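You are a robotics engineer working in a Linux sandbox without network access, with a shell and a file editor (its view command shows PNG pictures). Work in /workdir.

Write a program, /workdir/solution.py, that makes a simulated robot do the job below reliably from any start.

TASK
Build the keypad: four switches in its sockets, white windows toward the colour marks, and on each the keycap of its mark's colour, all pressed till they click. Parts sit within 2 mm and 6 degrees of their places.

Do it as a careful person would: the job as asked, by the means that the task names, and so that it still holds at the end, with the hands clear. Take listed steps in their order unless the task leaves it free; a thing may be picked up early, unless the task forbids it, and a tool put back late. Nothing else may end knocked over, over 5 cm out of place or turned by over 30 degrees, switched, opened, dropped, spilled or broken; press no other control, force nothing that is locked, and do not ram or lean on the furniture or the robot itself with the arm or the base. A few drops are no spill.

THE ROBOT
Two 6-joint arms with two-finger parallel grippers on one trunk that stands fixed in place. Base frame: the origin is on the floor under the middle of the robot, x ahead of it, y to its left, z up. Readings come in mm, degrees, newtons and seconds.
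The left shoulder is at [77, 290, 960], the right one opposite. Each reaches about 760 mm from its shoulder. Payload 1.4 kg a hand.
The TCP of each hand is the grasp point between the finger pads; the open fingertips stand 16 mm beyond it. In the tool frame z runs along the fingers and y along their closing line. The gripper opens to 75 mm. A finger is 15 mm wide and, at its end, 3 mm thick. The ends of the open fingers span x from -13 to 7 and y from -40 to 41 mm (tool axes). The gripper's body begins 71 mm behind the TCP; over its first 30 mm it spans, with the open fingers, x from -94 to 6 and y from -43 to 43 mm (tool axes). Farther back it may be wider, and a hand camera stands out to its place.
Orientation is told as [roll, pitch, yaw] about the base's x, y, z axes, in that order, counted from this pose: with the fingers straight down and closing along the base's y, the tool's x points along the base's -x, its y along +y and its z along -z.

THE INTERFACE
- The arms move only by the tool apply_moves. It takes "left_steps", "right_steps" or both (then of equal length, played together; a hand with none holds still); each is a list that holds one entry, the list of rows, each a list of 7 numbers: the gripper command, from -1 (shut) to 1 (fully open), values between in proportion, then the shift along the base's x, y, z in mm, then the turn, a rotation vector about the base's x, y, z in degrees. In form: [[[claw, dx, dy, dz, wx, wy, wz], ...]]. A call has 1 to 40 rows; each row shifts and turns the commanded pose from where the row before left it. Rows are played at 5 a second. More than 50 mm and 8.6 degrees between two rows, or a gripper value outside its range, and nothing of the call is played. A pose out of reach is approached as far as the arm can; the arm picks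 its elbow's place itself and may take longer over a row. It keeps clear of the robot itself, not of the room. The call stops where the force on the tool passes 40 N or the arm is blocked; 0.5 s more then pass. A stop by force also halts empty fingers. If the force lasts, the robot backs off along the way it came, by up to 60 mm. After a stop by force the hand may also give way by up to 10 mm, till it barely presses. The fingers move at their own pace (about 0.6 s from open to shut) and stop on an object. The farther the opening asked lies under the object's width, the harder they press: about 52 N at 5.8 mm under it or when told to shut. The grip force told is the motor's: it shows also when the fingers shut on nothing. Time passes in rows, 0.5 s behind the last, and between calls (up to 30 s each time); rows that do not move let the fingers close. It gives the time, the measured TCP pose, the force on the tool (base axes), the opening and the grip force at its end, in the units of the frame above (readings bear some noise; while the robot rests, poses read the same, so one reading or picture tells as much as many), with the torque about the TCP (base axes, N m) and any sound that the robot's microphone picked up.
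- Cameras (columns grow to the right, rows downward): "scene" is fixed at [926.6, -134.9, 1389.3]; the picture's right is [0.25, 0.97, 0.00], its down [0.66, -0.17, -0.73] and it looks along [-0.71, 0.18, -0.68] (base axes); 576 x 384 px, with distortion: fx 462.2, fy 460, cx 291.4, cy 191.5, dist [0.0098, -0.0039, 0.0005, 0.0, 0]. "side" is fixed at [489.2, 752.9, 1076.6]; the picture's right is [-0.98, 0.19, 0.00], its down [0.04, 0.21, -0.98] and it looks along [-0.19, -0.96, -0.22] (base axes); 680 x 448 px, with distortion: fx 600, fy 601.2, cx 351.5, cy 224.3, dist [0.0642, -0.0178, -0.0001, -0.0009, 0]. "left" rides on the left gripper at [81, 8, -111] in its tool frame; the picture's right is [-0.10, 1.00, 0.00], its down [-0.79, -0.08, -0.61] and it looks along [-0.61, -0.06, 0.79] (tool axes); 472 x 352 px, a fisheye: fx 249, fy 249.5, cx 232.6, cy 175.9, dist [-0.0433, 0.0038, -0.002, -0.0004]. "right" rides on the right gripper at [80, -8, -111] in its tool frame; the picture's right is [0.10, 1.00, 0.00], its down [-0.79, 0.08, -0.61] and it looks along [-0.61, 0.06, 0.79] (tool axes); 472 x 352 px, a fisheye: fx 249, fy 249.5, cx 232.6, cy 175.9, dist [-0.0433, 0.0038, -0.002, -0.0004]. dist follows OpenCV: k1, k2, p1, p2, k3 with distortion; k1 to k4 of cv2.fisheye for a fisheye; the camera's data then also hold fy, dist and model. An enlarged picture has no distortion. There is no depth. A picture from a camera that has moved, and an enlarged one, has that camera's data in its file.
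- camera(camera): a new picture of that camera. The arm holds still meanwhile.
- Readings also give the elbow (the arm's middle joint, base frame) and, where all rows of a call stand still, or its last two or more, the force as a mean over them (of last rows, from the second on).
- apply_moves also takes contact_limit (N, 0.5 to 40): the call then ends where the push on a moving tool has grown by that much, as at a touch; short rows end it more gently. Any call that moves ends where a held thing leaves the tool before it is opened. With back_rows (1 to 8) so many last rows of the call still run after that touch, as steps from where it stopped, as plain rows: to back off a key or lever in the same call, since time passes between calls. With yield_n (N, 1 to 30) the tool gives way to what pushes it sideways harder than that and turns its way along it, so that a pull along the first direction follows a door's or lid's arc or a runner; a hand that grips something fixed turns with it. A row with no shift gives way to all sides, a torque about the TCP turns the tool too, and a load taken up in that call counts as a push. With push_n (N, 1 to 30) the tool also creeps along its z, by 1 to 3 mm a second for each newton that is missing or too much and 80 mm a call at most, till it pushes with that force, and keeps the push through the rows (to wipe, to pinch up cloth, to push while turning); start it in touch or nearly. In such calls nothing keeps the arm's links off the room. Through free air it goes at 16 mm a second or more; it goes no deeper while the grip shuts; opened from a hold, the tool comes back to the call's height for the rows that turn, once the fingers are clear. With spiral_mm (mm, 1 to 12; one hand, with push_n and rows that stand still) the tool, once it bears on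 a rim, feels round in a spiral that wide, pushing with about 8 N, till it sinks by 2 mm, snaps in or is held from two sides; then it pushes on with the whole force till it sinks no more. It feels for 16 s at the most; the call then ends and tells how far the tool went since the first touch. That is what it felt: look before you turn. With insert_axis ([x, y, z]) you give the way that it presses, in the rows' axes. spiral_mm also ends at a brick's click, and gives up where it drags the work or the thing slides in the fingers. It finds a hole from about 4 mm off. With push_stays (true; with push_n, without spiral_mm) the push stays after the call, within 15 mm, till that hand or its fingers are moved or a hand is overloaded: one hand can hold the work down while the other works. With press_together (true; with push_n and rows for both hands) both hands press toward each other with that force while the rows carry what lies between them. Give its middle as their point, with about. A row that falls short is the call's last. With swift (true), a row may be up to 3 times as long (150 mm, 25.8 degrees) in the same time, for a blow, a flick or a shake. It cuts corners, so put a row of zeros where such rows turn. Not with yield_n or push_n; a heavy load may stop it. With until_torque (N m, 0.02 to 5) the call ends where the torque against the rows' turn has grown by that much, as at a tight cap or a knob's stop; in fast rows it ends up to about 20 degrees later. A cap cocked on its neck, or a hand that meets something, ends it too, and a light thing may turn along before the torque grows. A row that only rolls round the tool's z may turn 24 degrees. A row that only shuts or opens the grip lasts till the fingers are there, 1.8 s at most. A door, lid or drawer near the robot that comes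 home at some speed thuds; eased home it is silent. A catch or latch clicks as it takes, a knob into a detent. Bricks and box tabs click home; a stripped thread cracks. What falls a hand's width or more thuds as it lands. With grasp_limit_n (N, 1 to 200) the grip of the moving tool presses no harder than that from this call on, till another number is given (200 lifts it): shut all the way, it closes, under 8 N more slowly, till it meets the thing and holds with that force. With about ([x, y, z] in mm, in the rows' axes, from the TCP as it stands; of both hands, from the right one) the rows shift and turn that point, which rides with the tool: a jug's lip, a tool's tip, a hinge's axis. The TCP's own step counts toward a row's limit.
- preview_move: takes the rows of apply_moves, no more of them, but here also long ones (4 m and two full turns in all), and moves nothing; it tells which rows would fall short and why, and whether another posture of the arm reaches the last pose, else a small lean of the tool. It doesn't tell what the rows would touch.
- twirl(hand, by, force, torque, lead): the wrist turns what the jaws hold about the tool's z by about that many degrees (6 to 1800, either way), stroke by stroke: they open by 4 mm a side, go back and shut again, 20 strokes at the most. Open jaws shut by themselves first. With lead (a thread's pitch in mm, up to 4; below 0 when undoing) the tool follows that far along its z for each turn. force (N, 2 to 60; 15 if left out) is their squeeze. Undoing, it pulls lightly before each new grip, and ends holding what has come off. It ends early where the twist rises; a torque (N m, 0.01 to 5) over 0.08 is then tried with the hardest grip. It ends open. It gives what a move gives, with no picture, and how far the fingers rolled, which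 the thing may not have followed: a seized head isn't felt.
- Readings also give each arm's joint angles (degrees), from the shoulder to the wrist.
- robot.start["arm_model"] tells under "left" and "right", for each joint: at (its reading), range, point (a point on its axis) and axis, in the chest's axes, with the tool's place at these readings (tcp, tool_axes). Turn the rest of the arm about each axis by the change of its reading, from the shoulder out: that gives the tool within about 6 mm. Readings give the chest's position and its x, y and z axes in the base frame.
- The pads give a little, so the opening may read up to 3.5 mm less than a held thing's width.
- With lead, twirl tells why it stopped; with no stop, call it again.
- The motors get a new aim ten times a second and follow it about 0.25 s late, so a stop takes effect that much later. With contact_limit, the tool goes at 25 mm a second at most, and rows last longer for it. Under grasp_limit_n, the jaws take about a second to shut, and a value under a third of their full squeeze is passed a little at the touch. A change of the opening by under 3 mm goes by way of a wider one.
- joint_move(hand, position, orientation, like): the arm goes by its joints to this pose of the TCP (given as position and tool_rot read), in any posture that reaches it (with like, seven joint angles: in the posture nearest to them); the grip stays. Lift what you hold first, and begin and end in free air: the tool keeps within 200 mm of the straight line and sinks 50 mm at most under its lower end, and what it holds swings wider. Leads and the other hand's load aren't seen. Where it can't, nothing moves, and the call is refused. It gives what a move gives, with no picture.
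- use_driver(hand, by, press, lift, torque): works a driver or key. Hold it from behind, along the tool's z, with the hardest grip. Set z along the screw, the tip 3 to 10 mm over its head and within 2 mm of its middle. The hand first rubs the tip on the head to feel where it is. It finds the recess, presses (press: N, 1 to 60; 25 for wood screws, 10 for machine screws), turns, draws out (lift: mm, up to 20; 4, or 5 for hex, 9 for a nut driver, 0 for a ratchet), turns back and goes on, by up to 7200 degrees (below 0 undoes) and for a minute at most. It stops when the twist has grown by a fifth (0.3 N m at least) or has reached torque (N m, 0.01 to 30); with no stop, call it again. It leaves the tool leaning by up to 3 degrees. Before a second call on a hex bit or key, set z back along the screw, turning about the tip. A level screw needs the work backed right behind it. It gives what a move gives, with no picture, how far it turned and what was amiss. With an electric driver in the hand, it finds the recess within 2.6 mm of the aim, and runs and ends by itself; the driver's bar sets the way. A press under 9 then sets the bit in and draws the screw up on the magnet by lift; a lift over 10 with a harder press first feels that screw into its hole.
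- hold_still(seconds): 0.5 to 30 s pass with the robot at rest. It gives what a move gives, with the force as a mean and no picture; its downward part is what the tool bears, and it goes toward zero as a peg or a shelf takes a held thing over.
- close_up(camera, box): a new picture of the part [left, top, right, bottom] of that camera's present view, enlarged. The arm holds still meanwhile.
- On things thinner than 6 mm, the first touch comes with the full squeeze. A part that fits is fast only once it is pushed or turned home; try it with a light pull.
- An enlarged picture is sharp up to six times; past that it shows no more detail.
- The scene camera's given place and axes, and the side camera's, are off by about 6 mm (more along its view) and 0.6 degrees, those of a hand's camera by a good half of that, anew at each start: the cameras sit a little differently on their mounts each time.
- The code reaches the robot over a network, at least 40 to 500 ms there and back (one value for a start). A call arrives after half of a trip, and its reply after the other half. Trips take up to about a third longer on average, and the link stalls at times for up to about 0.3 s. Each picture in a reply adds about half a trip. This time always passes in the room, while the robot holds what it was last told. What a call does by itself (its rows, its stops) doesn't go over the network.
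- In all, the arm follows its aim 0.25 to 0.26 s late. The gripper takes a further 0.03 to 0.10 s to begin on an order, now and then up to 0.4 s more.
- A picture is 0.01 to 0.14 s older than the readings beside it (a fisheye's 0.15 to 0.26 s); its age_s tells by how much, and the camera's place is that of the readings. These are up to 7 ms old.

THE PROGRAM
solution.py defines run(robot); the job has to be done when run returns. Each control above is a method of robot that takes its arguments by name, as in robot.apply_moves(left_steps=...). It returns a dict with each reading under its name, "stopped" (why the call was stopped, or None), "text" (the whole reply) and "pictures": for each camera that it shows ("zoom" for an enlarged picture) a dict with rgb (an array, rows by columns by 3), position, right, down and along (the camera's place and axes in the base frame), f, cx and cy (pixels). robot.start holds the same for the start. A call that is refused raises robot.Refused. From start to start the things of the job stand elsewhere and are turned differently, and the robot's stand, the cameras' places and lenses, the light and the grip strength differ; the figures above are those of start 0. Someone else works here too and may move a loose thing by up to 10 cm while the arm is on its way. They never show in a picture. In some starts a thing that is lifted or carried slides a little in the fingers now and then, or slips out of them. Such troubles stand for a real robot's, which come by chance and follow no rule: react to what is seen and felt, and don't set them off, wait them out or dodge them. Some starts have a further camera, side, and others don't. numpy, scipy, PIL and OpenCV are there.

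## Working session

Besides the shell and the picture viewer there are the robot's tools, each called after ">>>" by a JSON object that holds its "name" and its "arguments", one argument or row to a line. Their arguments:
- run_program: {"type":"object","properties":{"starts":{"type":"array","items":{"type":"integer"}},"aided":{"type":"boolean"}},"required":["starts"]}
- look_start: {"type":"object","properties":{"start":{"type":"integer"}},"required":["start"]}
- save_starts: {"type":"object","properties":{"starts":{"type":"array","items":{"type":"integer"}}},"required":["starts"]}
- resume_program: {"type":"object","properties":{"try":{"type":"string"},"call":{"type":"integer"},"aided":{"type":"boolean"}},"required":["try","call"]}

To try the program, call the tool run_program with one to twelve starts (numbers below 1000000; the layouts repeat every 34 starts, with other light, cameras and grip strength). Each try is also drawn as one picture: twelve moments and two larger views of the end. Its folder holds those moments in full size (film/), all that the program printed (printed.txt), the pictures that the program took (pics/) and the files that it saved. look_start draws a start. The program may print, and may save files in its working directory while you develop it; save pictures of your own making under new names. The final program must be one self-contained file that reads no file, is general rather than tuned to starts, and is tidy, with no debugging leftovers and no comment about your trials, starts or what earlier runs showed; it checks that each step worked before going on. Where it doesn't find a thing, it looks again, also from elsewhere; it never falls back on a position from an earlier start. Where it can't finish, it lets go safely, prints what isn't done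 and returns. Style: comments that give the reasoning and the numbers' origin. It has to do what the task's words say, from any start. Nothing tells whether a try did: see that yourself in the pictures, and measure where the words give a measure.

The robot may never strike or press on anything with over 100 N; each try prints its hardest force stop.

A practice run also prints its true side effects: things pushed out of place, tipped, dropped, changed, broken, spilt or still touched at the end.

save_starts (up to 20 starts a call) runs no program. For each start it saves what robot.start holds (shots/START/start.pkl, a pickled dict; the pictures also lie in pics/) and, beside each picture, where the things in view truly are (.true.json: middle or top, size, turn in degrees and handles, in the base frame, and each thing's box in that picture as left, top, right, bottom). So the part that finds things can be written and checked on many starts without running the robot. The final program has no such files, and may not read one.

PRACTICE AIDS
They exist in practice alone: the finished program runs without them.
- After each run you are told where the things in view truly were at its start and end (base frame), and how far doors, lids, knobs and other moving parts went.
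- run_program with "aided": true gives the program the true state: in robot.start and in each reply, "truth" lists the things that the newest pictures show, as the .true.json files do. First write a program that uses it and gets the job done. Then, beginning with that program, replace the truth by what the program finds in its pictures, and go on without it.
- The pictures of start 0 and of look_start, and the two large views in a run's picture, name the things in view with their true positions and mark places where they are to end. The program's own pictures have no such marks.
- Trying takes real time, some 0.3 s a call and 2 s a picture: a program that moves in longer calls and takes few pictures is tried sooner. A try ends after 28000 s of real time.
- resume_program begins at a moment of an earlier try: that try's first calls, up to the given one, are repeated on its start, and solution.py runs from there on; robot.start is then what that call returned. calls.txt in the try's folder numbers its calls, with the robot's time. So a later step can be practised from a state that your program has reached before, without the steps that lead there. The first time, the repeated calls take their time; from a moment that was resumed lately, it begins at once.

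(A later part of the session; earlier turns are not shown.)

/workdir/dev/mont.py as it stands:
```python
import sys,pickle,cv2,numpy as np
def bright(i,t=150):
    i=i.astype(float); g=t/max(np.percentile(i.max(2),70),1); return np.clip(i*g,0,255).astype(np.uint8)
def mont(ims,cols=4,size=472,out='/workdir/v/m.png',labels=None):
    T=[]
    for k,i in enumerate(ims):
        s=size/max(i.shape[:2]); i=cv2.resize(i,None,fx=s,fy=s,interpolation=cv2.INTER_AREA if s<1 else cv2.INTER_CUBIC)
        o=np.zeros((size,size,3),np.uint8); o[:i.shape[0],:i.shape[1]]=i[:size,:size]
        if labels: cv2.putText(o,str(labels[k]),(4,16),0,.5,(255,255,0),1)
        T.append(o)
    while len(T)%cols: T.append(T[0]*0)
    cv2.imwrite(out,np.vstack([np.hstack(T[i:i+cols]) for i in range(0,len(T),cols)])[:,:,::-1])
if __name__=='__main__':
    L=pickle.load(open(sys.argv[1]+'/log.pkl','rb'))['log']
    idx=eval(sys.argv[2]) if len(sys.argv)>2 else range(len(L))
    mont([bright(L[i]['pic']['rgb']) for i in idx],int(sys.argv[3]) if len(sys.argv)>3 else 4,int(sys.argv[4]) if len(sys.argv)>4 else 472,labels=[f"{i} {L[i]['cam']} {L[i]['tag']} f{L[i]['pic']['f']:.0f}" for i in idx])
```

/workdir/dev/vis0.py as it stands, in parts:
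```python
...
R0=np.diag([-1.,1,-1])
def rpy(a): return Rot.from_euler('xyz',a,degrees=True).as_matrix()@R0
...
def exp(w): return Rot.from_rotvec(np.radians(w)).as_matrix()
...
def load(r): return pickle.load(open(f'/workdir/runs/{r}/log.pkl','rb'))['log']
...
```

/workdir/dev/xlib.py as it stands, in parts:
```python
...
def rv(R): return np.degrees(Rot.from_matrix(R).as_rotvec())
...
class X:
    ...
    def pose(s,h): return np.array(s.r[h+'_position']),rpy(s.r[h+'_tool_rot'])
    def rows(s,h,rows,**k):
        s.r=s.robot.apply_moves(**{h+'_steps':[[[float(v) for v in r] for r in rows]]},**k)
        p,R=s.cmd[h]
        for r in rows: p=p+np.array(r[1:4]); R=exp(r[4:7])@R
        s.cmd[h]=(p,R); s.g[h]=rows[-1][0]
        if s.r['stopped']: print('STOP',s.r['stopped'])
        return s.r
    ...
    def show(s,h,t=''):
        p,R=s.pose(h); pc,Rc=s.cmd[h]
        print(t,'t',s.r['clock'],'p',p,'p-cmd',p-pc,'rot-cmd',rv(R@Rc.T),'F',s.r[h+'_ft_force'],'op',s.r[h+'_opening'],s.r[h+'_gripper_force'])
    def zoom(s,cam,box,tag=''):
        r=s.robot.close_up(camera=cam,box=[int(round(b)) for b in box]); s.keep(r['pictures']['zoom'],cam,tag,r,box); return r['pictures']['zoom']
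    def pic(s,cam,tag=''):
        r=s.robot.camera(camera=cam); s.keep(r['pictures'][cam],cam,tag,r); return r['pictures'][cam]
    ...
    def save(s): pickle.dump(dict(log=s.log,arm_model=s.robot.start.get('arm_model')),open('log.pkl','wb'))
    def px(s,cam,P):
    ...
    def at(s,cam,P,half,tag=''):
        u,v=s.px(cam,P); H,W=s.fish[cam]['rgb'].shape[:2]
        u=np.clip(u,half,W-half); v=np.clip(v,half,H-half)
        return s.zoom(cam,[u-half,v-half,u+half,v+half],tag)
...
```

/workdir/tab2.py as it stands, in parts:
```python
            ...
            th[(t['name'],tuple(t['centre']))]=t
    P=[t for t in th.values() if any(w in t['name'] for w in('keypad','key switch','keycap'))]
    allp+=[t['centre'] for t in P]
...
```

View /workdir/v/m.png

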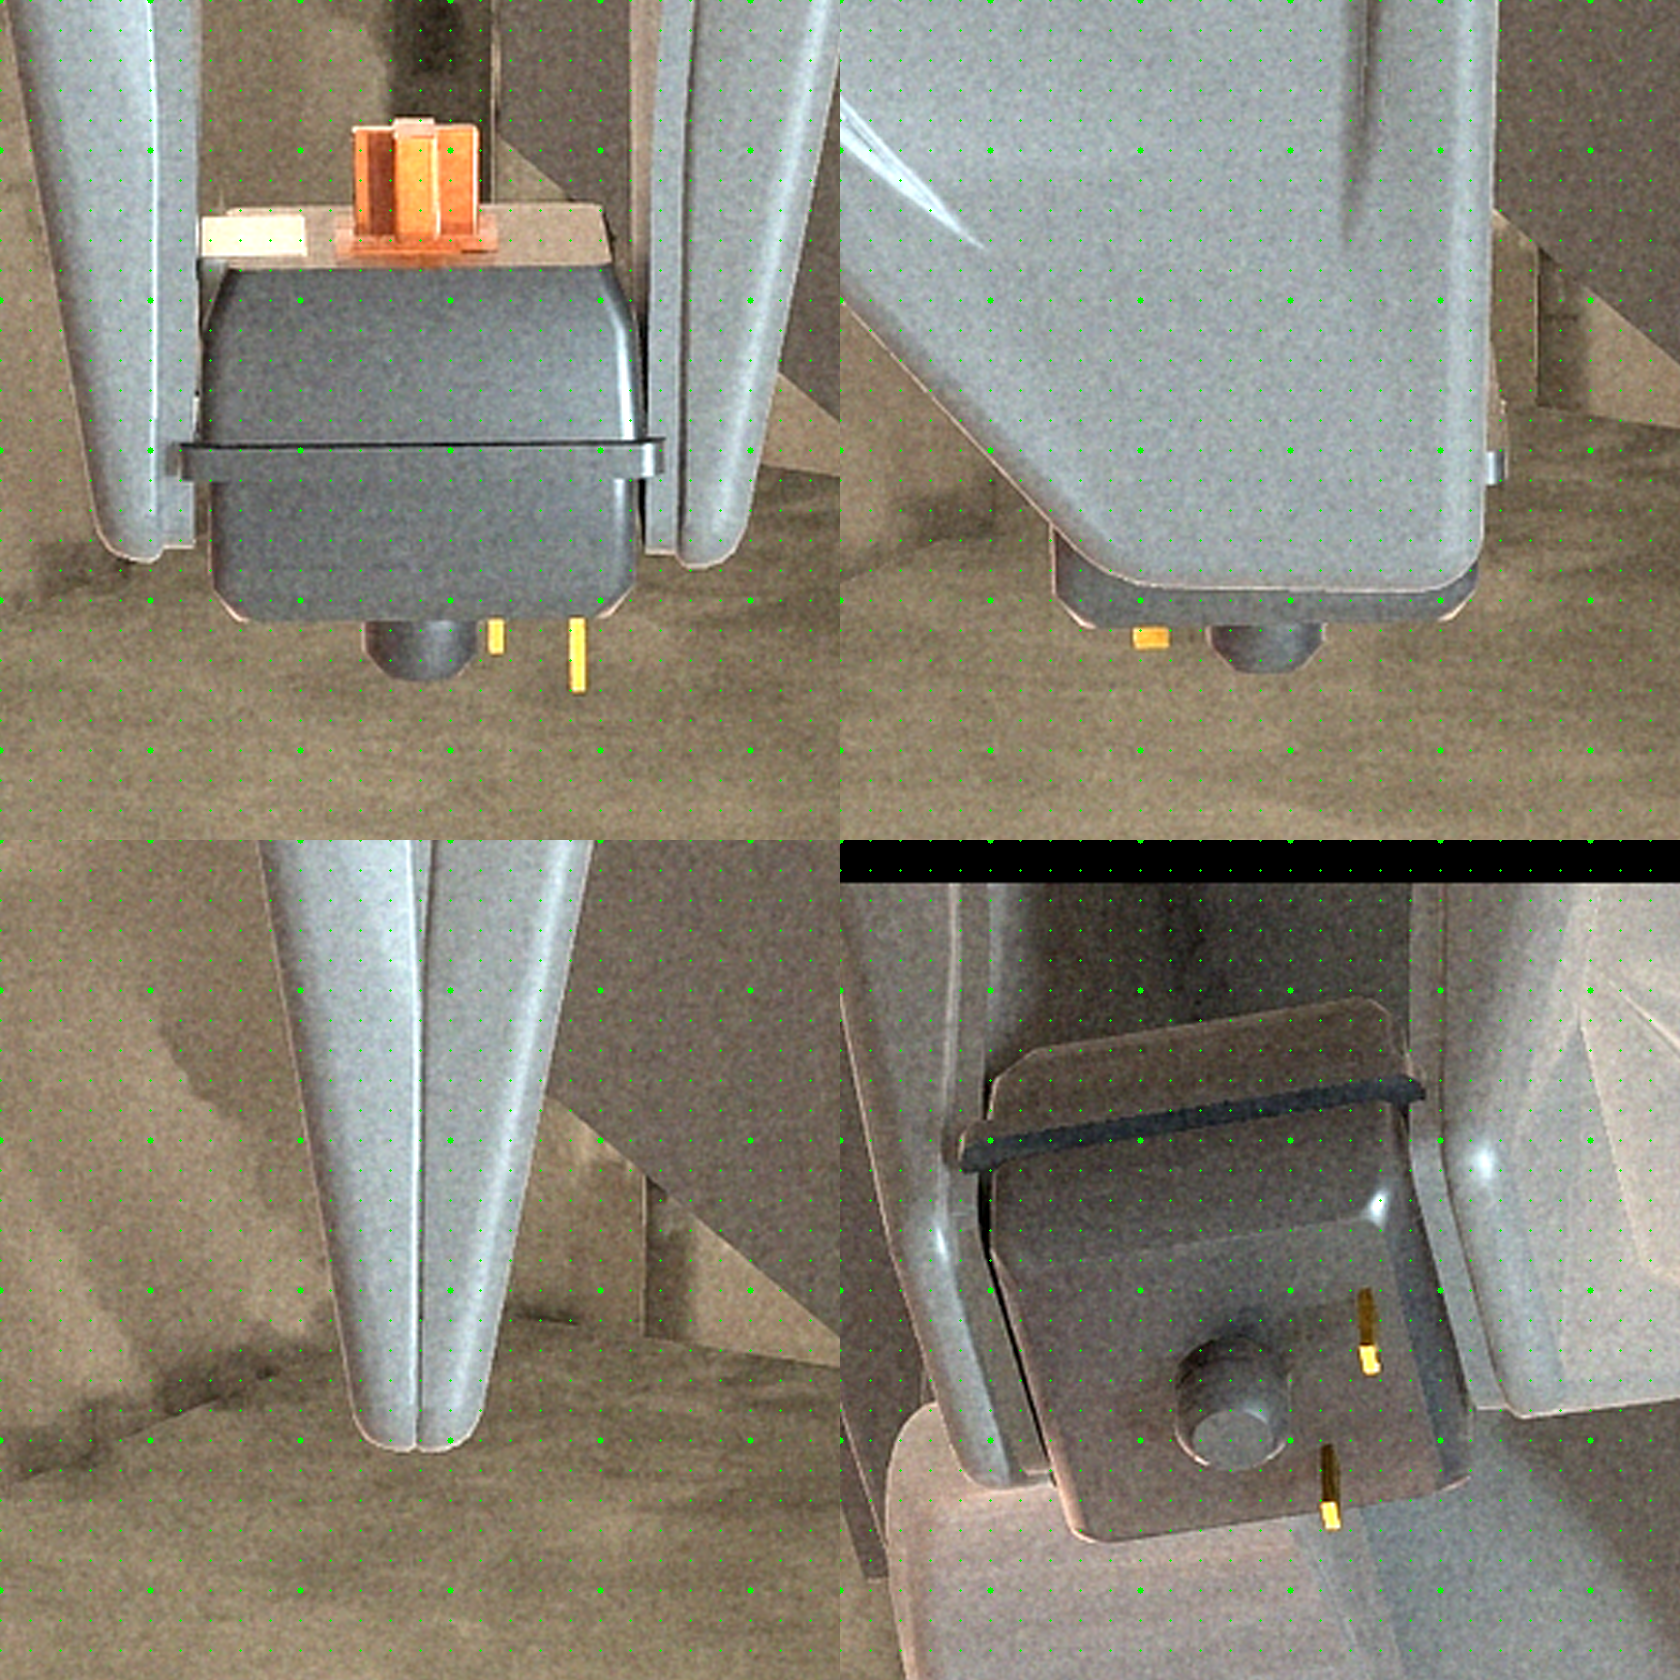

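```bash
cd /workdir/dev && cat > kin.py <<'E'
def Rz(a): return exp([0,0,a])
def Ry(a): return exp([0,a,0])
def T(R=np.eye(3),p=(0,0,0)):
    M=np.eye(4);M[:3,:3]=R;M[:3,3]=p;return M
def ap(M,P): return np.asarray(P,float)@M[:3,:3].T+M[:3,3]
class Kin:
    def __init__(s,st,h):
        m=st['arm_model'][h]; J=[0,1,3,4,5,6]; c=np.array(st['chest position'])
        s.at=np.array(m['at'])[J]; s.rng=np.array(m['range'])[J]; s.pt=np.array(m['point'])[J]+c; s.ax=np.array(m['axis'])[J]
        s.ax/=np.linalg.norm(s.ax,axis=1)[:,None]
        s.M=T(Rot.from_matrix(np.array(m['tool_axes']).T).as_matrix(),m['tcp']+c); s.side=1 if h=='left' else -1
    def fk(s,q):
        M=np.eye(4)
        for a,p,d in zip(s.ax,s.pt,np.array(q)-s.at):
            R=exp(a*d); M=M@T(R,p-R@p)
        return M@s.M
    def ik(s,M):
        w=ap(M,[-44.2,0,-166.2])-[60,300*s.side,960]; az=np.arctan2(w[1],w[0]); R=Rz(-np.degrees(az))@M[:3,:3]
        lean=np.arctan2(R[0,2],-R[2,2]); side=np.arcsin(R[1,2])
        r=np.hypot(w[0],w[1])-20-74*np.sin(lean); z=w[2]+74*np.cos(lean); d=np.hypot(r,z); a,b=263.9,252.2
        if d>=a+b: return None
        bend=np.pi-np.arccos((a*a+b*b-d*d)/(2*a*b)); up=np.arctan2(r,z)-np.arccos((a*a+d*d-b*b)/(2*a*d))
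        rest=(Ry(-np.degrees(lean))@exp([np.degrees(side),0,0])).T@R@R0
        q2,q4=np.degrees(up),np.degrees(bend)+13.74
        return np.array([-s.side*np.degrees(az),q2,q4,180-np.degrees(lean)-q2-q4,90+s.side*np.degrees(side),s.side*np.degrees(np.arctan2(rest[1,0],rest[0,0]))])
    def margin(s,M):
        q=s.ik(M)
        if q is None: return -99
        return min((q-s.rng[:,0]).min(),(s.rng[:,1]-q).min(),q[2]-28)
def tool(tip,yaw,pitch=0):
    R=Rz(yaw)@Ry(-pitch)@R0; return T(R,np.array(tip)-R@[0,0,16])
E
cat > t.py <<'E'
from vis0 import *
exec(open('kin.py').read())
for sn in (0,1):
  st=pickle.load(open(f'../shots/{sn}/start.pkl','rb'))
  for h in('left','right'):
    k=Kin(st,h)
    for q in ([20,40,70,30,70,-100],[50,60,50,60,110,100]): print(k.ik(k.fk(q))-q)
k=Kin(st,'left')
for e in load('006_start0')[-3:]:
    r=e['read'];print(k.ik(T(rpy(r['left_tool_rot']),r['left_position'])),r['left_joint angles'])
# reach map
for rel in (0,30,60,90,110):
    print(rel,[max([d for d in range(300,760,5) if k.margin(tool([60+d,300,775],rel,p))>3 and k.margin(tool([60+d,300,752],rel,p))>3] or [0]) for p in (-20,-10,0,10,20,30,40,50)])
E
python3 t.py
```

```text
[ 0.04 -0.01 -0.    0.01  0.02  0.03]
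[-0.01  0.07 -0.17  0.11  0.   -0.01]
[ 0.01 -0.02  0.04 -0.02  0.01  0.02]
[-0.03 -0.01 -0.01  0.   -0.   -0.02]
[ 0.01 -0.   -0.02  0.02  0.01  0.01]
[-0.04  0.   -0.05  0.04 -0.   -0.04]
[ 0.03  0.04 -0.08  0.04  0.02  0.02]
[-0.01  0.09 -0.22  0.12  0.   -0.01]
[   7.99    7.67  120.42   39.77  149.24 -103.59] [8.0, 7.6, 0.0, 120.5, 39.7, 149.2, -103.7]
[   7.8     5.64  122.54   39.8   149.2  -117.72] [7.8, 5.7, 0.0, 122.5, 39.8, 149.3, -117.6]
[ 42.56  41.16  97.91  41.15  89.98 -58.44] [42.5, 41.1, 0.0, 98.0, 41.1, 89.9, -58.5]
0 [385, 435, 480, 525, 570, 615, 655, 695]
30 [400, 445, 485, 525, 565, 600, 640, 675]
60 [450, 475, 500, 525, 545, 565, 585, 600]
90 [510, 515, 520, 520, 520, 515, 510, 495]
110 [555, 550, 535, 520, 505, 0, 0, 0]
```

```bash
cd /workdir/dev && cat > t.py <<'E'
from vis0 import *
import json,glob
exec(open('kin.py').read())
st=pickle.load(open(f'../shots/0/start.pkl','rb'));K={h:Kin(st,h) for h in('left','right')}
def ok(h,p,yaw,pi,zs): return all(K[h].margin(tool([p[0],p[1],z],yaw,pi))>2 for z in zs)
PI=sorted(range(-15,46,5),key=abs)
lay={}
for s in range(34):
    th={}
    for f in glob.glob(f'../shots/{s}/pics/*.true.json'):
        for t in json.load(open(f))['things']: th[(t['name'],tuple(t['centre']))]=t
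    th=list(th.values()); lay[s]=th
    c=[t for t in th if 'keypad' in t['name']][0]; C=T(Rz(c['yaw']+180),c['centre']); cy=c['yaw']+180
    so=[ap(C,[(i-1.5)*19.05,-6.7,0]) for i in range(4)]
    def best(pick,yaws,p):
        for pi in PI:
            for h in K:
                for a,b in yaws:
                    if (pick is None or ok(h,pick,a,pi,(752,780))) and ok(h,p,b,pi,(770,800)): return pi
        return 99
    A=[best(None,[(0,cy),(0,cy+180)],p) for p in so]
    B=[min(abs(best(t['centre'],[(t['yaw']+180+k,cy+k) for k in(0,180)],p)) for p in so[1:3]) for t in th if t['name']=='key switch']
    col=['yellow','blue','red','green']
    D=[best(t['centre'],[(t['yaw']+j,cy+k) for k in(0,180) for j in(0,90,180,270)],so[col.index(t['name'].split()[0])]) for t in th if 'keycap' in t['name']]
    print(s,'sock',A,'sw',B,'cap',D)
pickle.dump(lay,open('lay.pkl','wb'))
E
python3 t.py
```

```text
0 sock [0, 0, 0, 0] sw [0, 99, 10, 0] cap [15, 35, 15, 0]
1 sock [0, 0, 0, 0] sw [15, 0, 20, 20] cap [30, 0, 0, 0]
2 sock [0, 0, 0, 0] sw [5, 99, 5, 5] cap [0, 0, 0, 10]
3 sock [0, 0, 0, 0] sw [0, 0, 25, 99] cap [0, 0, 0, -10]
4 sock [0, 0, 0, 0] sw [0, 15, 30, 20] cap [0, 0, 35, 0]
5 sock [0, 0, 0, 0] sw [0, 99, 0, 10] cap [0, 0, 0, 25]
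6 sock [5, 10, 10, 15] sw [99, 10, 10, 99] cap [15, 10, 40, 15]
7 sock [0, 0, 0, 0] sw [0, 30, 0, 0] cap [0, 0, 0, 0]
8 sock [0, 0, 0, 0] sw [15, 99, 99, 45] cap [0, 0, 0, 0]
9 sock [20, 15, 10, 10] sw [10, 99, 10, 10] cap [10, 10, 30, 20]
10 sock [0, 0, 0, 0] sw [0, 0, 0, 10] cap [0, 0, 0, 0]
11 sock [0, 0, 0, -5] sw [45, 99, 0, 30] cap [30, 30, 35, 20]
12 sock [0, 0, 0, 0] sw [0, 0, 0, 0] cap [0, 0, 0, 0]
13 sock [15, 10, 5, 0] sw [99, 99, 15, 99] cap [0, 5, 10, 15]
14 sock [0, 0, 0, 0] sw [35, 0, 0, 99] cap [-5, 20, -10, 40]
15 sock [0, 0, 0, 0] sw [30, 30, 99, 99] cap [20, 30, 45, 0]
16 sock [0, 0, 5, 10] sw [30, 5, 10, 99] cap [25, 20, 15, 10]
17 sock [45, 40, 35, 30] sw [35, 99, 35, 35] cap [30, 35, 40, 45]
18 sock [0, 0, 0, 0] sw [99, 0, 99, 0] cap [30, -15, 40, 0]
19 sock [0, 0, 0, 5] sw [99, 99, 99, 0] cap [5, 0, 25, 0]
20 sock [0, 0, 0, 0] sw [0, 0, 0, 25] cap [20, 0, 5, 20]
21 sock [0, 0, 0, 0] sw [0, 99, 0, 0] cap [0, 0, 0, 0]
22 sock [15, 20, 20, 25] sw [99, 40, 99, 99] cap [25, 20, 20, 15]
23 sock [0, 0, 0, 0] sw [25, 40, 5, 0] cap [0, 0, 0, 0]
24 sock [0, 0, 0, 0] sw [0, 0, 0, 0] cap [0, 0, 0, 0]
25 sock [0, 0, 0, 0] sw [0, 0, 99, 45] cap [0, 15, 0, 0]
26 sock [0, 0, 0, 0] sw [0, 0, 0, 0] cap [0, 0, 0, 0]
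27 sock [0, 0, 0, 0] sw [99, 0, 0, 0] cap [0, 0, 5, 25]
28 sock [0, 0, 0, 0] sw [99, 40, 30, 0] cap [0, 0, -5, 40]
29 sock [0, 0, 0, 5] sw [99, 99, 0, 20] cap [5, 0, 0, -10]
30 sock [0, 0, 0, 0] sw [20, 35, 0, 20] cap [0, 25, 20, 15]
31 sock [0, 0, 0, 0] sw [0, 0, 0, 99] cap [0, 0, 25, 5]
32 sock [0, 0, 0, 0] sw [5, 0, 99, 5] cap [0, 5, 35, 15]
33 sock [15, 10, 5, 0] sw [99, 5, 99, 5] cap [0, 5, 35, 15]
```

```bash
cd /workdir/dev && cat > mk.sh <<'E'
#!/bin/bash
cd /workdir/dev; cat xlib.py kin.py xlib2.py "$@" > /workdir/solution.py
E
cat > xlib2.py <<'E'
def G(mm): return min(1,mm/37.5-1)
HANDPTS=np.array([[6,0,16],[-6,0,16],[-94,43,-71],[-94,-43,-71],[100,25,-100],[100,-25,-100.]])
class Y(X):
    def __init__(s,robot):
        X.__init__(s,robot); s.K={h:Kin(robot.start,h) for h in('left','right')}
    def M(s,h): p,R=s.pose(h); return T(R,p)
    def tip(s,h): return ap(s.M(h),[0,0,16])
    def play(s,h,Ms,g=None,**k):
        g=s.g[h] if g is None else g; p,R=s.cmd[h]; rows=[]
        for M in Ms:
            d=M[:3,3]-p; w=rv(M[:3,:3]@R.T); n=int(max(1,np.ceil(np.linalg.norm(d)/35),np.ceil(np.linalg.norm(w)/8.4)))
            rows+=[[g,*(d/n),*(w/n)]]*n; p,R=M[:3,3],M[:3,:3]
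        rows.append([g,0,0,0,0,0,0])
        for i in range(0,len(rows),40): s.rows(h,rows[i:i+40],**k)
        if np.linalg.norm(s.pose(h)[0]-s.cmd[h][0])>6: s.show(h,'OFF'); print(s.r['text'][-300:]); s.cmd[h]=s.pose(h)
    def travel(s,h,M,g=None):
        k=s.K[h]; q0=k.ik(s.M(h)); q1=k.ik(M); n=int(max(2,np.ceil(abs(q1-q0).max()/6))); P=[]
        for t in np.linspace(0,1,n+1):
            q=q0+(q1-q0)*t
            while ap(k.fk(q),HANDPTS)[:,2].min()<800: q=q+[0,-.4,0,.4*(q[3]<85),0,0]
            P.append(k.fk(q))
        s.play(h,P+[M],g)
    def park(s,h): s.travel(h,tool([300,290*s.K[h].side,970],0))
    def cover(s,cam,P,tag,least=40,pad=4):
        uv=np.array([s.px(cam,p) for p in P]); lo,hi=uv.min(0),uv.max(0); c=(lo+hi)/2; half=max(least,(hi-lo).max()/2+pad)
        H,W=s.fish[cam]['rgb'].shape[:2]; half=min(half,H/2); u=np.clip(c[0],half,W-half); v=np.clip(c[1],half,H-half)
        return s.zoom(cam,[u-half,v-half,u+half,v+half],tag)
E
cat > e3.py <<'E'
def run(robot):
    x=Y(robot); rng=np.random.default_rng(1); tr=robot.start['truth']
    c=[t for t in tr if 'keypad' in t['name']][0]; C=T(Rz(c['yaw']+180),np.array(c['centre'])+[0,0,9])
    corners=ap(C,[[a,b,0] for a in(-45,45) for b in(-22,24)])
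    parts=[t for t in tr if 'key switch' in t['name'] or 'keycap' in t['name']]
    x.park('right')
    for h in('left','right'):
        k=x.K[h]; n=0
        for tries in range(20000):
            pitch=rng.uniform(-10,40); yaw=rng.uniform(-180,180); far=n%3==2
            tip=C[:3,3]+[*rng.uniform(-1,1,2)*(130 if far else 40),rng.uniform(25,90 if far else 55)]
            M=tool(tip,yaw,pitch)
            if k.margin(M)<3 or ap(M,HANDPTS)[:,2].min()<790: continue
            Q=ap(np.linalg.inv(M),corners)-[81,0,-111]
            a=np.degrees(np.arctan2(-Q[:,0],Q[:,2])); b=np.degrees(np.arctan2(abs(Q[:,1]),np.hypot(Q[:,0],Q[:,2])))
            if a.max()>(30 if far else 42) or a.min()<-2 or b.max()>40: continue
            x.travel(h,M,1); x.cover(h,corners,'case'); n+=1
            if n==9: break
        for t in parts:
            if (t['centre'][1]>30)!=(h=='left'): continue
            opts=[(abs(p)+rng.uniform(0,8),yw,p) for p in range(0,46,5) for yw in t['yaw']+np.arange(4)*90 if k.margin(tool([*t['centre'][:2],780],yw,p))>3]
            if not opts: continue
            _,yw,p=min(opts); x.travel(h,tool([*t['centre'][:2],778],yw,p),G(30)); x.at(h,t['centre'],40,t['name'])
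        x.travel(h,tool([420,60*k.side+30,860],-20*k.side,0),1)
        x.pic(h,'over'); x.zoom(h,[116,0,356,170],'over')
        for g in(75,30,4):
            x.rows(h,[[G(g),0,0,0,0,0,0]]*4); x.cover(h,ap(x.M(h),[[6,-g/2-8,16],[6,g/2+8,16],[6,0,0]]),'fingers')
        x.park(h)
    x.pic('scene','scene')
    x.save()
E
./mk.sh e3.py
```

```text
(no output)
```

>>> {"name": "run_program", "arguments": {
  "starts": [0,2,5,9],
  "aided": true
}}

```text
start 0: the program ran to its end; ended at 138 s after 74 calls; force stops 0; side effects: none; picture: runs/007_start0/film.png
truly, at the start (base frame, mm): keypad case middle [431.0, -49.0, 759.0], turned -171.0 degrees; key switch middle [364.0, 72.0, 759.0], turned -176.0 degrees; key switch middle [386.0, 152.0, 759.0], turned -45.0 degrees; key switch middle [312.0, 76.0, 759.0], turned 81.0 degrees; key switch middle [380.0, 22.0, 759.0], turned -78.0 degrees; green keycap middle [542.0, 68.0, 755.0], turned 109.0 degrees; red keycap middle [589.0, 19.0, 755.0], turned -73.0 degrees; blue keycap middle [555.0, -88.0, 755.0], turned 15.0 degrees; yellow keycap middle [492.0, -146.0, 755.0], turned 140.0 degrees; red circuit board middle [484.0, 244.0, 753.0], turned -45.0 degrees; switch holder middle [501.0, -1.0, 754.0], turned -45.0 degrees; antistatic brush middle [546.0, 159.0, 758.0], turned -37.0 degrees; parts tray middle [648.0, 76.0, 758.0], turned -45.0 degrees; test key middle [538.0, 434.0, 768.0], slid to -0.0 (shut 0.0, open 2.0); heat key middle [687.0, 144.0, 770.0], slid to -0.0 (shut 0.0, open 2.0); tweezer leg middle [240.0, 507.0, 755.0], turned to -0.0 degrees (shut 0.0, open 4.0)
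truly, at the end (base frame, mm): keypad case middle [431.0, -49.0, 759.0], turned -171.0 degrees; key switch middle [364.0, 72.0, 759.0], turned -176.0 degrees; key switch middle [386.0, 152.0, 759.0], turned -45.0 degrees; key switch middle [312.0, 76.0, 759.0], turned 81.0 degrees; key switch middle [407.0, 84.0, 758.0], turned -81.0 degrees; green keycap middle [542.0, 68.0, 755.0], turned 109.0 degrees; red keycap middle [589.0, 19.0, 755.0], turned -73.0 degrees; blue keycap middle [555.0, -88.0, 755.0], turned 15.0 degrees; yellow keycap middle [492.0, -146.0, 755.0], turned 140.0 degrees; red circuit board middle [484.0, 244.0, 753.0], turned -45.0 degrees; tweezer leg middle [240.0, 507.0, 755.0], turned to -0.0 degrees (shut 0.0, open 4.0); pair of tweezers middle [234.0, 519.0, 755.0], turned -89.0 degrees; test key middle [538.0, 434.0, 768.0], slid to -0.0 (shut 0.0, open 2.0); inner frame middle [273.0, 566.0, 757.0], turned -78.0 degrees; battery tester middle [539.0, 468.0, 759.0], turned -45.0 degrees; antistatic brush middle [546.0, 159.0, 758.0], turned -37.0 degrees
truly, parts that move: test key slides from 0 (shut) to 2 (open) mm: -0 at the start, -0 to -0 on the way, -0 at the end; heat key slides from 0 (shut) to 2 (open) mm: -0 at the start, -0 to -0 on the way, -0 at the end; tweezer leg turns from 0 (shut) to 4 (open) degrees: -0 at the start, -0 to -0 on the way, -0 at the end; top pedestal drawer slides from 0 (shut) to 455 (open) mm: 0 at the start, 0 to 0 on the way, 0 at the end

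start 2: the program ran to its end; ended at 152 s after 74 calls; force stops 0; side effects: none; picture: runs/007_start2/film.png
truly, at the start (base frame, mm): keypad case middle [464.0, 18.0, 759.0], turned -37.0 degrees; key switch middle [382.0, 62.0, 759.0], turned -154.0 degrees; key switch middle [632.0, 55.0, 759.0], turned -176.0 degrees; key switch middle [378.0, 200.0, 759.0], turned -86.0 degrees; key switch middle [442.0, 139.0, 758.0], turned -70.0 degrees; green keycap middle [559.0, 111.0, 755.0], turned -135.0 degrees; red keycap middle [376.0, 111.0, 755.0], turned 170.0 degrees; blue keycap middle [303.0, 109.0, 755.0], turned -50.0 degrees; yellow keycap middle [422.0, 213.0, 755.0], turned 175.0 degrees; red circuit board middle [484.0, 315.0, 753.0], turned -45.0 degrees; antistatic brush middle [546.0, 229.0, 758.0], turned -37.0 degrees; switch holder middle [501.0, 69.0, 754.0], turned -45.0 degrees; test key middle [538.0, 504.0, 768.0], slid to -0.0 (shut 0.0, open 2.0); parts tray middle [648.0, 146.0, 758.0], turned -45.0 degrees; tweezer leg middle [240.0, 578.0, 755.0], turned to -0.0 degrees (shut 0.0, open 4.0); pair of tweezers middle [234.0, 589.0, 755.0], turned -89.0 degrees
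truly, at the end (base frame, mm): keypad case middle [464.0, 18.0, 759.0], turned -37.0 degrees; key switch middle [382.0, 62.0, 759.0], turned -154.0 degrees; key switch middle [632.0, 55.0, 759.0], turned -176.0 degrees; key switch middle [378.0, 200.0, 759.0], turned -86.0 degrees; key switch middle [442.0, 139.0, 758.0], turned -70.0 degrees; green keycap middle [559.0, 111.0, 755.0], turned -135.0 degrees; red keycap middle [376.0, 111.0, 755.0], turned 170.0 degrees; blue keycap middle [303.0, 109.0, 755.0], turned -50.0 degrees; yellow keycap middle [422.0, 213.0, 755.0], turned 175.0 degrees; red circuit board middle [484.0, 315.0, 753.0], turned -45.0 degrees; antistatic brush middle [546.0, 229.0, 758.0], turned -37.0 degrees; tweezer leg middle [240.0, 578.0, 755.0], turned to -0.0 degrees (shut 0.0, open 4.0); pair of tweezers middle [234.0, 589.0, 755.0], turned -89.0 degrees; switch holder middle [501.0, 69.0, 754.0], turned -45.0 degrees; test key middle [538.0, 504.0, 768.0], slid to -0.0 (shut 0.0, open 2.0); battery tester middle [539.0, 539.0, 759.0], turned -45.0 degrees
truly, parts that move: test key slides from 0 (shut) to 2 (open) mm: -0 at the start, -0 to -0 on the way, -0 at the end; tweezer leg turns from 0 (shut) to 4 (open) degrees: -0 at the start, -0 to -0 on the way, -0 at the end; heat key slides from 0 (shut) to 2 (open) mm: -0 at the start, -0 to -0 on the way, -0 at the end; top pedestal drawer slides from 0 (shut) to 455 (open) mm: 0 at the start, 0 to 0 on the way, 0 at the end

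start 5: the program ran to its end; ended at 159 s after 74 calls; force stops 0; side effects: none; picture: runs/007_start5/film.png
truly, at the start (base frame, mm): keypad case middle [444.0, 7.0, 759.0], turned -104.0 degrees; key switch middle [483.0, 222.0, 759.0], turned 37.0 degrees; key switch middle [565.0, -19.0, 758.0], turned 100.0 degrees; key switch middle [372.0, 155.0, 759.0], turned -155.0 degrees; key switch middle [527.0, -87.0, 759.0], turned -153.0 degrees; green keycap middle [506.0, 82.0, 755.0], turned 157.0 degrees; red keycap middle [472.0, 137.0, 755.0], turned -168.0 degrees; blue keycap middle [397.0, 183.0, 755.0], turned 129.0 degrees; yellow keycap middle [601.0, 90.0, 755.0], turned 86.0 degrees; red circuit board middle [520.0, 280.0, 753.0], turned -45.0 degrees; antistatic brush middle [581.0, 194.0, 758.0], turned -37.0 degrees; switch holder middle [582.0, 16.0, 754.0], turned -61.0 degrees
truly, at the end (base frame, mm): keypad case middle [444.0, 7.0, 759.0], turned -104.0 degrees; key switch middle [483.0, 222.0, 759.0], turned 37.0 degrees; key switch middle [565.0, -19.0, 758.0], turned 100.0 degrees; key switch middle [372.0, 155.0, 759.0], turned -155.0 degrees; key switch middle [527.0, -87.0, 759.0], turned -153.0 degrees; green keycap middle [506.0, 82.0, 755.0], turned 157.0 degrees; red keycap middle [472.0, 137.0, 755.0], turned -168.0 degrees; blue keycap middle [397.0, 183.0, 755.0], turned 129.0 degrees; yellow keycap middle [601.0, 90.0, 755.0], turned 86.0 degrees; red circuit board middle [520.0, 280.0, 753.0], turned -45.0 degrees; pair of tweezers middle [269.0, 554.0, 755.0], turned -89.0 degrees; tweezer leg middle [275.0, 542.0, 755.0], turned to -0.0 degrees (shut 0.0, open 4.0); inner frame middle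 [308.0, 601.0, 757.0], turned -78.0 degrees; antistatic brush middle [581.0, 194.0, 758.0], turned -37.0 degrees; test key middle [573.0, 469.0, 768.0], slid to -0.0 (shut 0.0, open 2.0); swivel cap middle [269.0, 621.0, 758.0], turned to -0.0 degrees (shut 0.0, open 360.0)
truly, parts that move: heat key slides from 0 (shut) to 2 (open) mm: -0 at the start, -0 to -0 on the way, -0 at the end; top pedestal drawer slides from 0 (shut) to 455 (open) mm: 0 at the start, 0 to 0 on the way, 0 at the end; test key slides from 0 (shut) to 2 (open) mm: -0 at the start, -0 to -0 on the way, -0 at the end; tweezer leg turns from 0 (shut) to 4 (open) degrees: -0 at the start, -0 to -0 on the way, -0 at the end; swivel cap turns from 0 (shut) to 360 (open) degrees: -0 at the start, -0 to -0 on the way, -0 at the end

start 9: the program ran to its end; ended at 127 s after 74 calls; force stops 0; side effects: none; picture: runs/007_start9/film.png
truly, at the start (base frame, mm): keypad case middle [516.0, 49.0, 759.0], turned -80.0 degrees; key switch middle [342.0, -21.0, 759.0], turned -36.0 degrees; key switch middle [394.0, -129.0, 759.0], turned 85.0 degrees; key switch middle [392.0, -72.0, 759.0], turned -38.0 degrees; key switch middle [395.0, -21.0, 759.0], turned -58.0 degrees; green keycap middle [349.0, -63.0, 755.0], turned 3.0 degrees; red keycap middle [347.0, 104.0, 755.0], turned 94.0 degrees; blue keycap middle [538.0, -72.0, 755.0], turned -117.0 degrees; yellow keycap middle [359.0, 61.0, 755.0], turned 27.0 degrees; switch holder middle [453.0, -55.0, 754.0], turned -90.0 degrees; red circuit board middle [615.0, 130.0, 753.0], turned -90.0 degrees; parts tray middle [612.0, -105.0, 758.0], turned -90.0 degrees; antistatic brush middle [598.0, 26.0,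 758.0], turned -82.0 degrees; heat key middle [687.0, -84.0, 770.0], slid to -0.0 (shut 0.0, open 2.0)
truly, at the end (base frame, mm): keypad case middle [516.0, 49.0, 759.0], turned -80.0 degrees; key switch middle [342.0, -21.0, 759.0], turned -36.0 degrees; key switch middle [394.0, -129.0, 759.0], turned 85.0 degrees; key switch middle [392.0, -72.0, 759.0], turned -38.0 degrees; key switch middle [395.0, -21.0, 759.0], turned -58.0 degrees; green keycap middle [349.0, -63.0, 755.0], turned 3.0 degrees; red keycap middle [347.0, 104.0, 755.0], turned 94.0 degrees; blue keycap middle [538.0, -72.0, 755.0], turned -117.0 degrees; yellow keycap middle [359.0, 61.0, 755.0], turned 27.0 degrees; switch holder middle [453.0, -55.0, 754.0], turned -90.0 degrees; red circuit board middle [615.0, 130.0, 753.0], turned -90.0 degrees; parts tray middle [612.0, -105.0, 758.0], turned -90.0 degrees; pair of tweezers middle [632.0, 501.0, 755.0], turned -134.0 degrees; tweezer leg middle [628.0, 488.0, 755.0], turned to -0.0 degrees (shut 0.0, open 4.0)
truly, parts that move: heat key slides from 0 (shut) to 2 (open) mm: -0 at the start, -0 to -0 on the way, -0 at the end; top pedestal drawer slides from 0 (shut) to 455 (open) mm: 0 at the start, 0 to 0 on the way, 0 at the end; tweezer leg turns from 0 (shut) to 4 (open) degrees: -0 at the start, -0 to -0 on the way, -0 at the end
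```

```bash
cd /workdir/dev; cat ../runs/007_start*/printed.txt | cut -c1-200 | head; cat > t.py <<'E'
from vis0 import *
from mont import *
ims=[];lab=[]
for s in(0,2,5,9):
    L=load(f'007_start{s}')
    if s==0: print([(i,t['centre'],t['tilt']) for i,e in enumerate(L) for t in e['truth'] if t['name']=='key switch' and t['tilt']>0][:2])
    for i,e in enumerate(L):
        if 'key' in e['tag']: ims.append(bright(e['pic']['rgb']));lab.append(f"{s}:{i} {e['cam']}")
mont(ims,8,240,labels=lab)
E
python3 t.py
```

```text
[(5, [407.0, 84.0, 758.0], 103), (6, [407.0, 84.0, 758.0], 103)]
```

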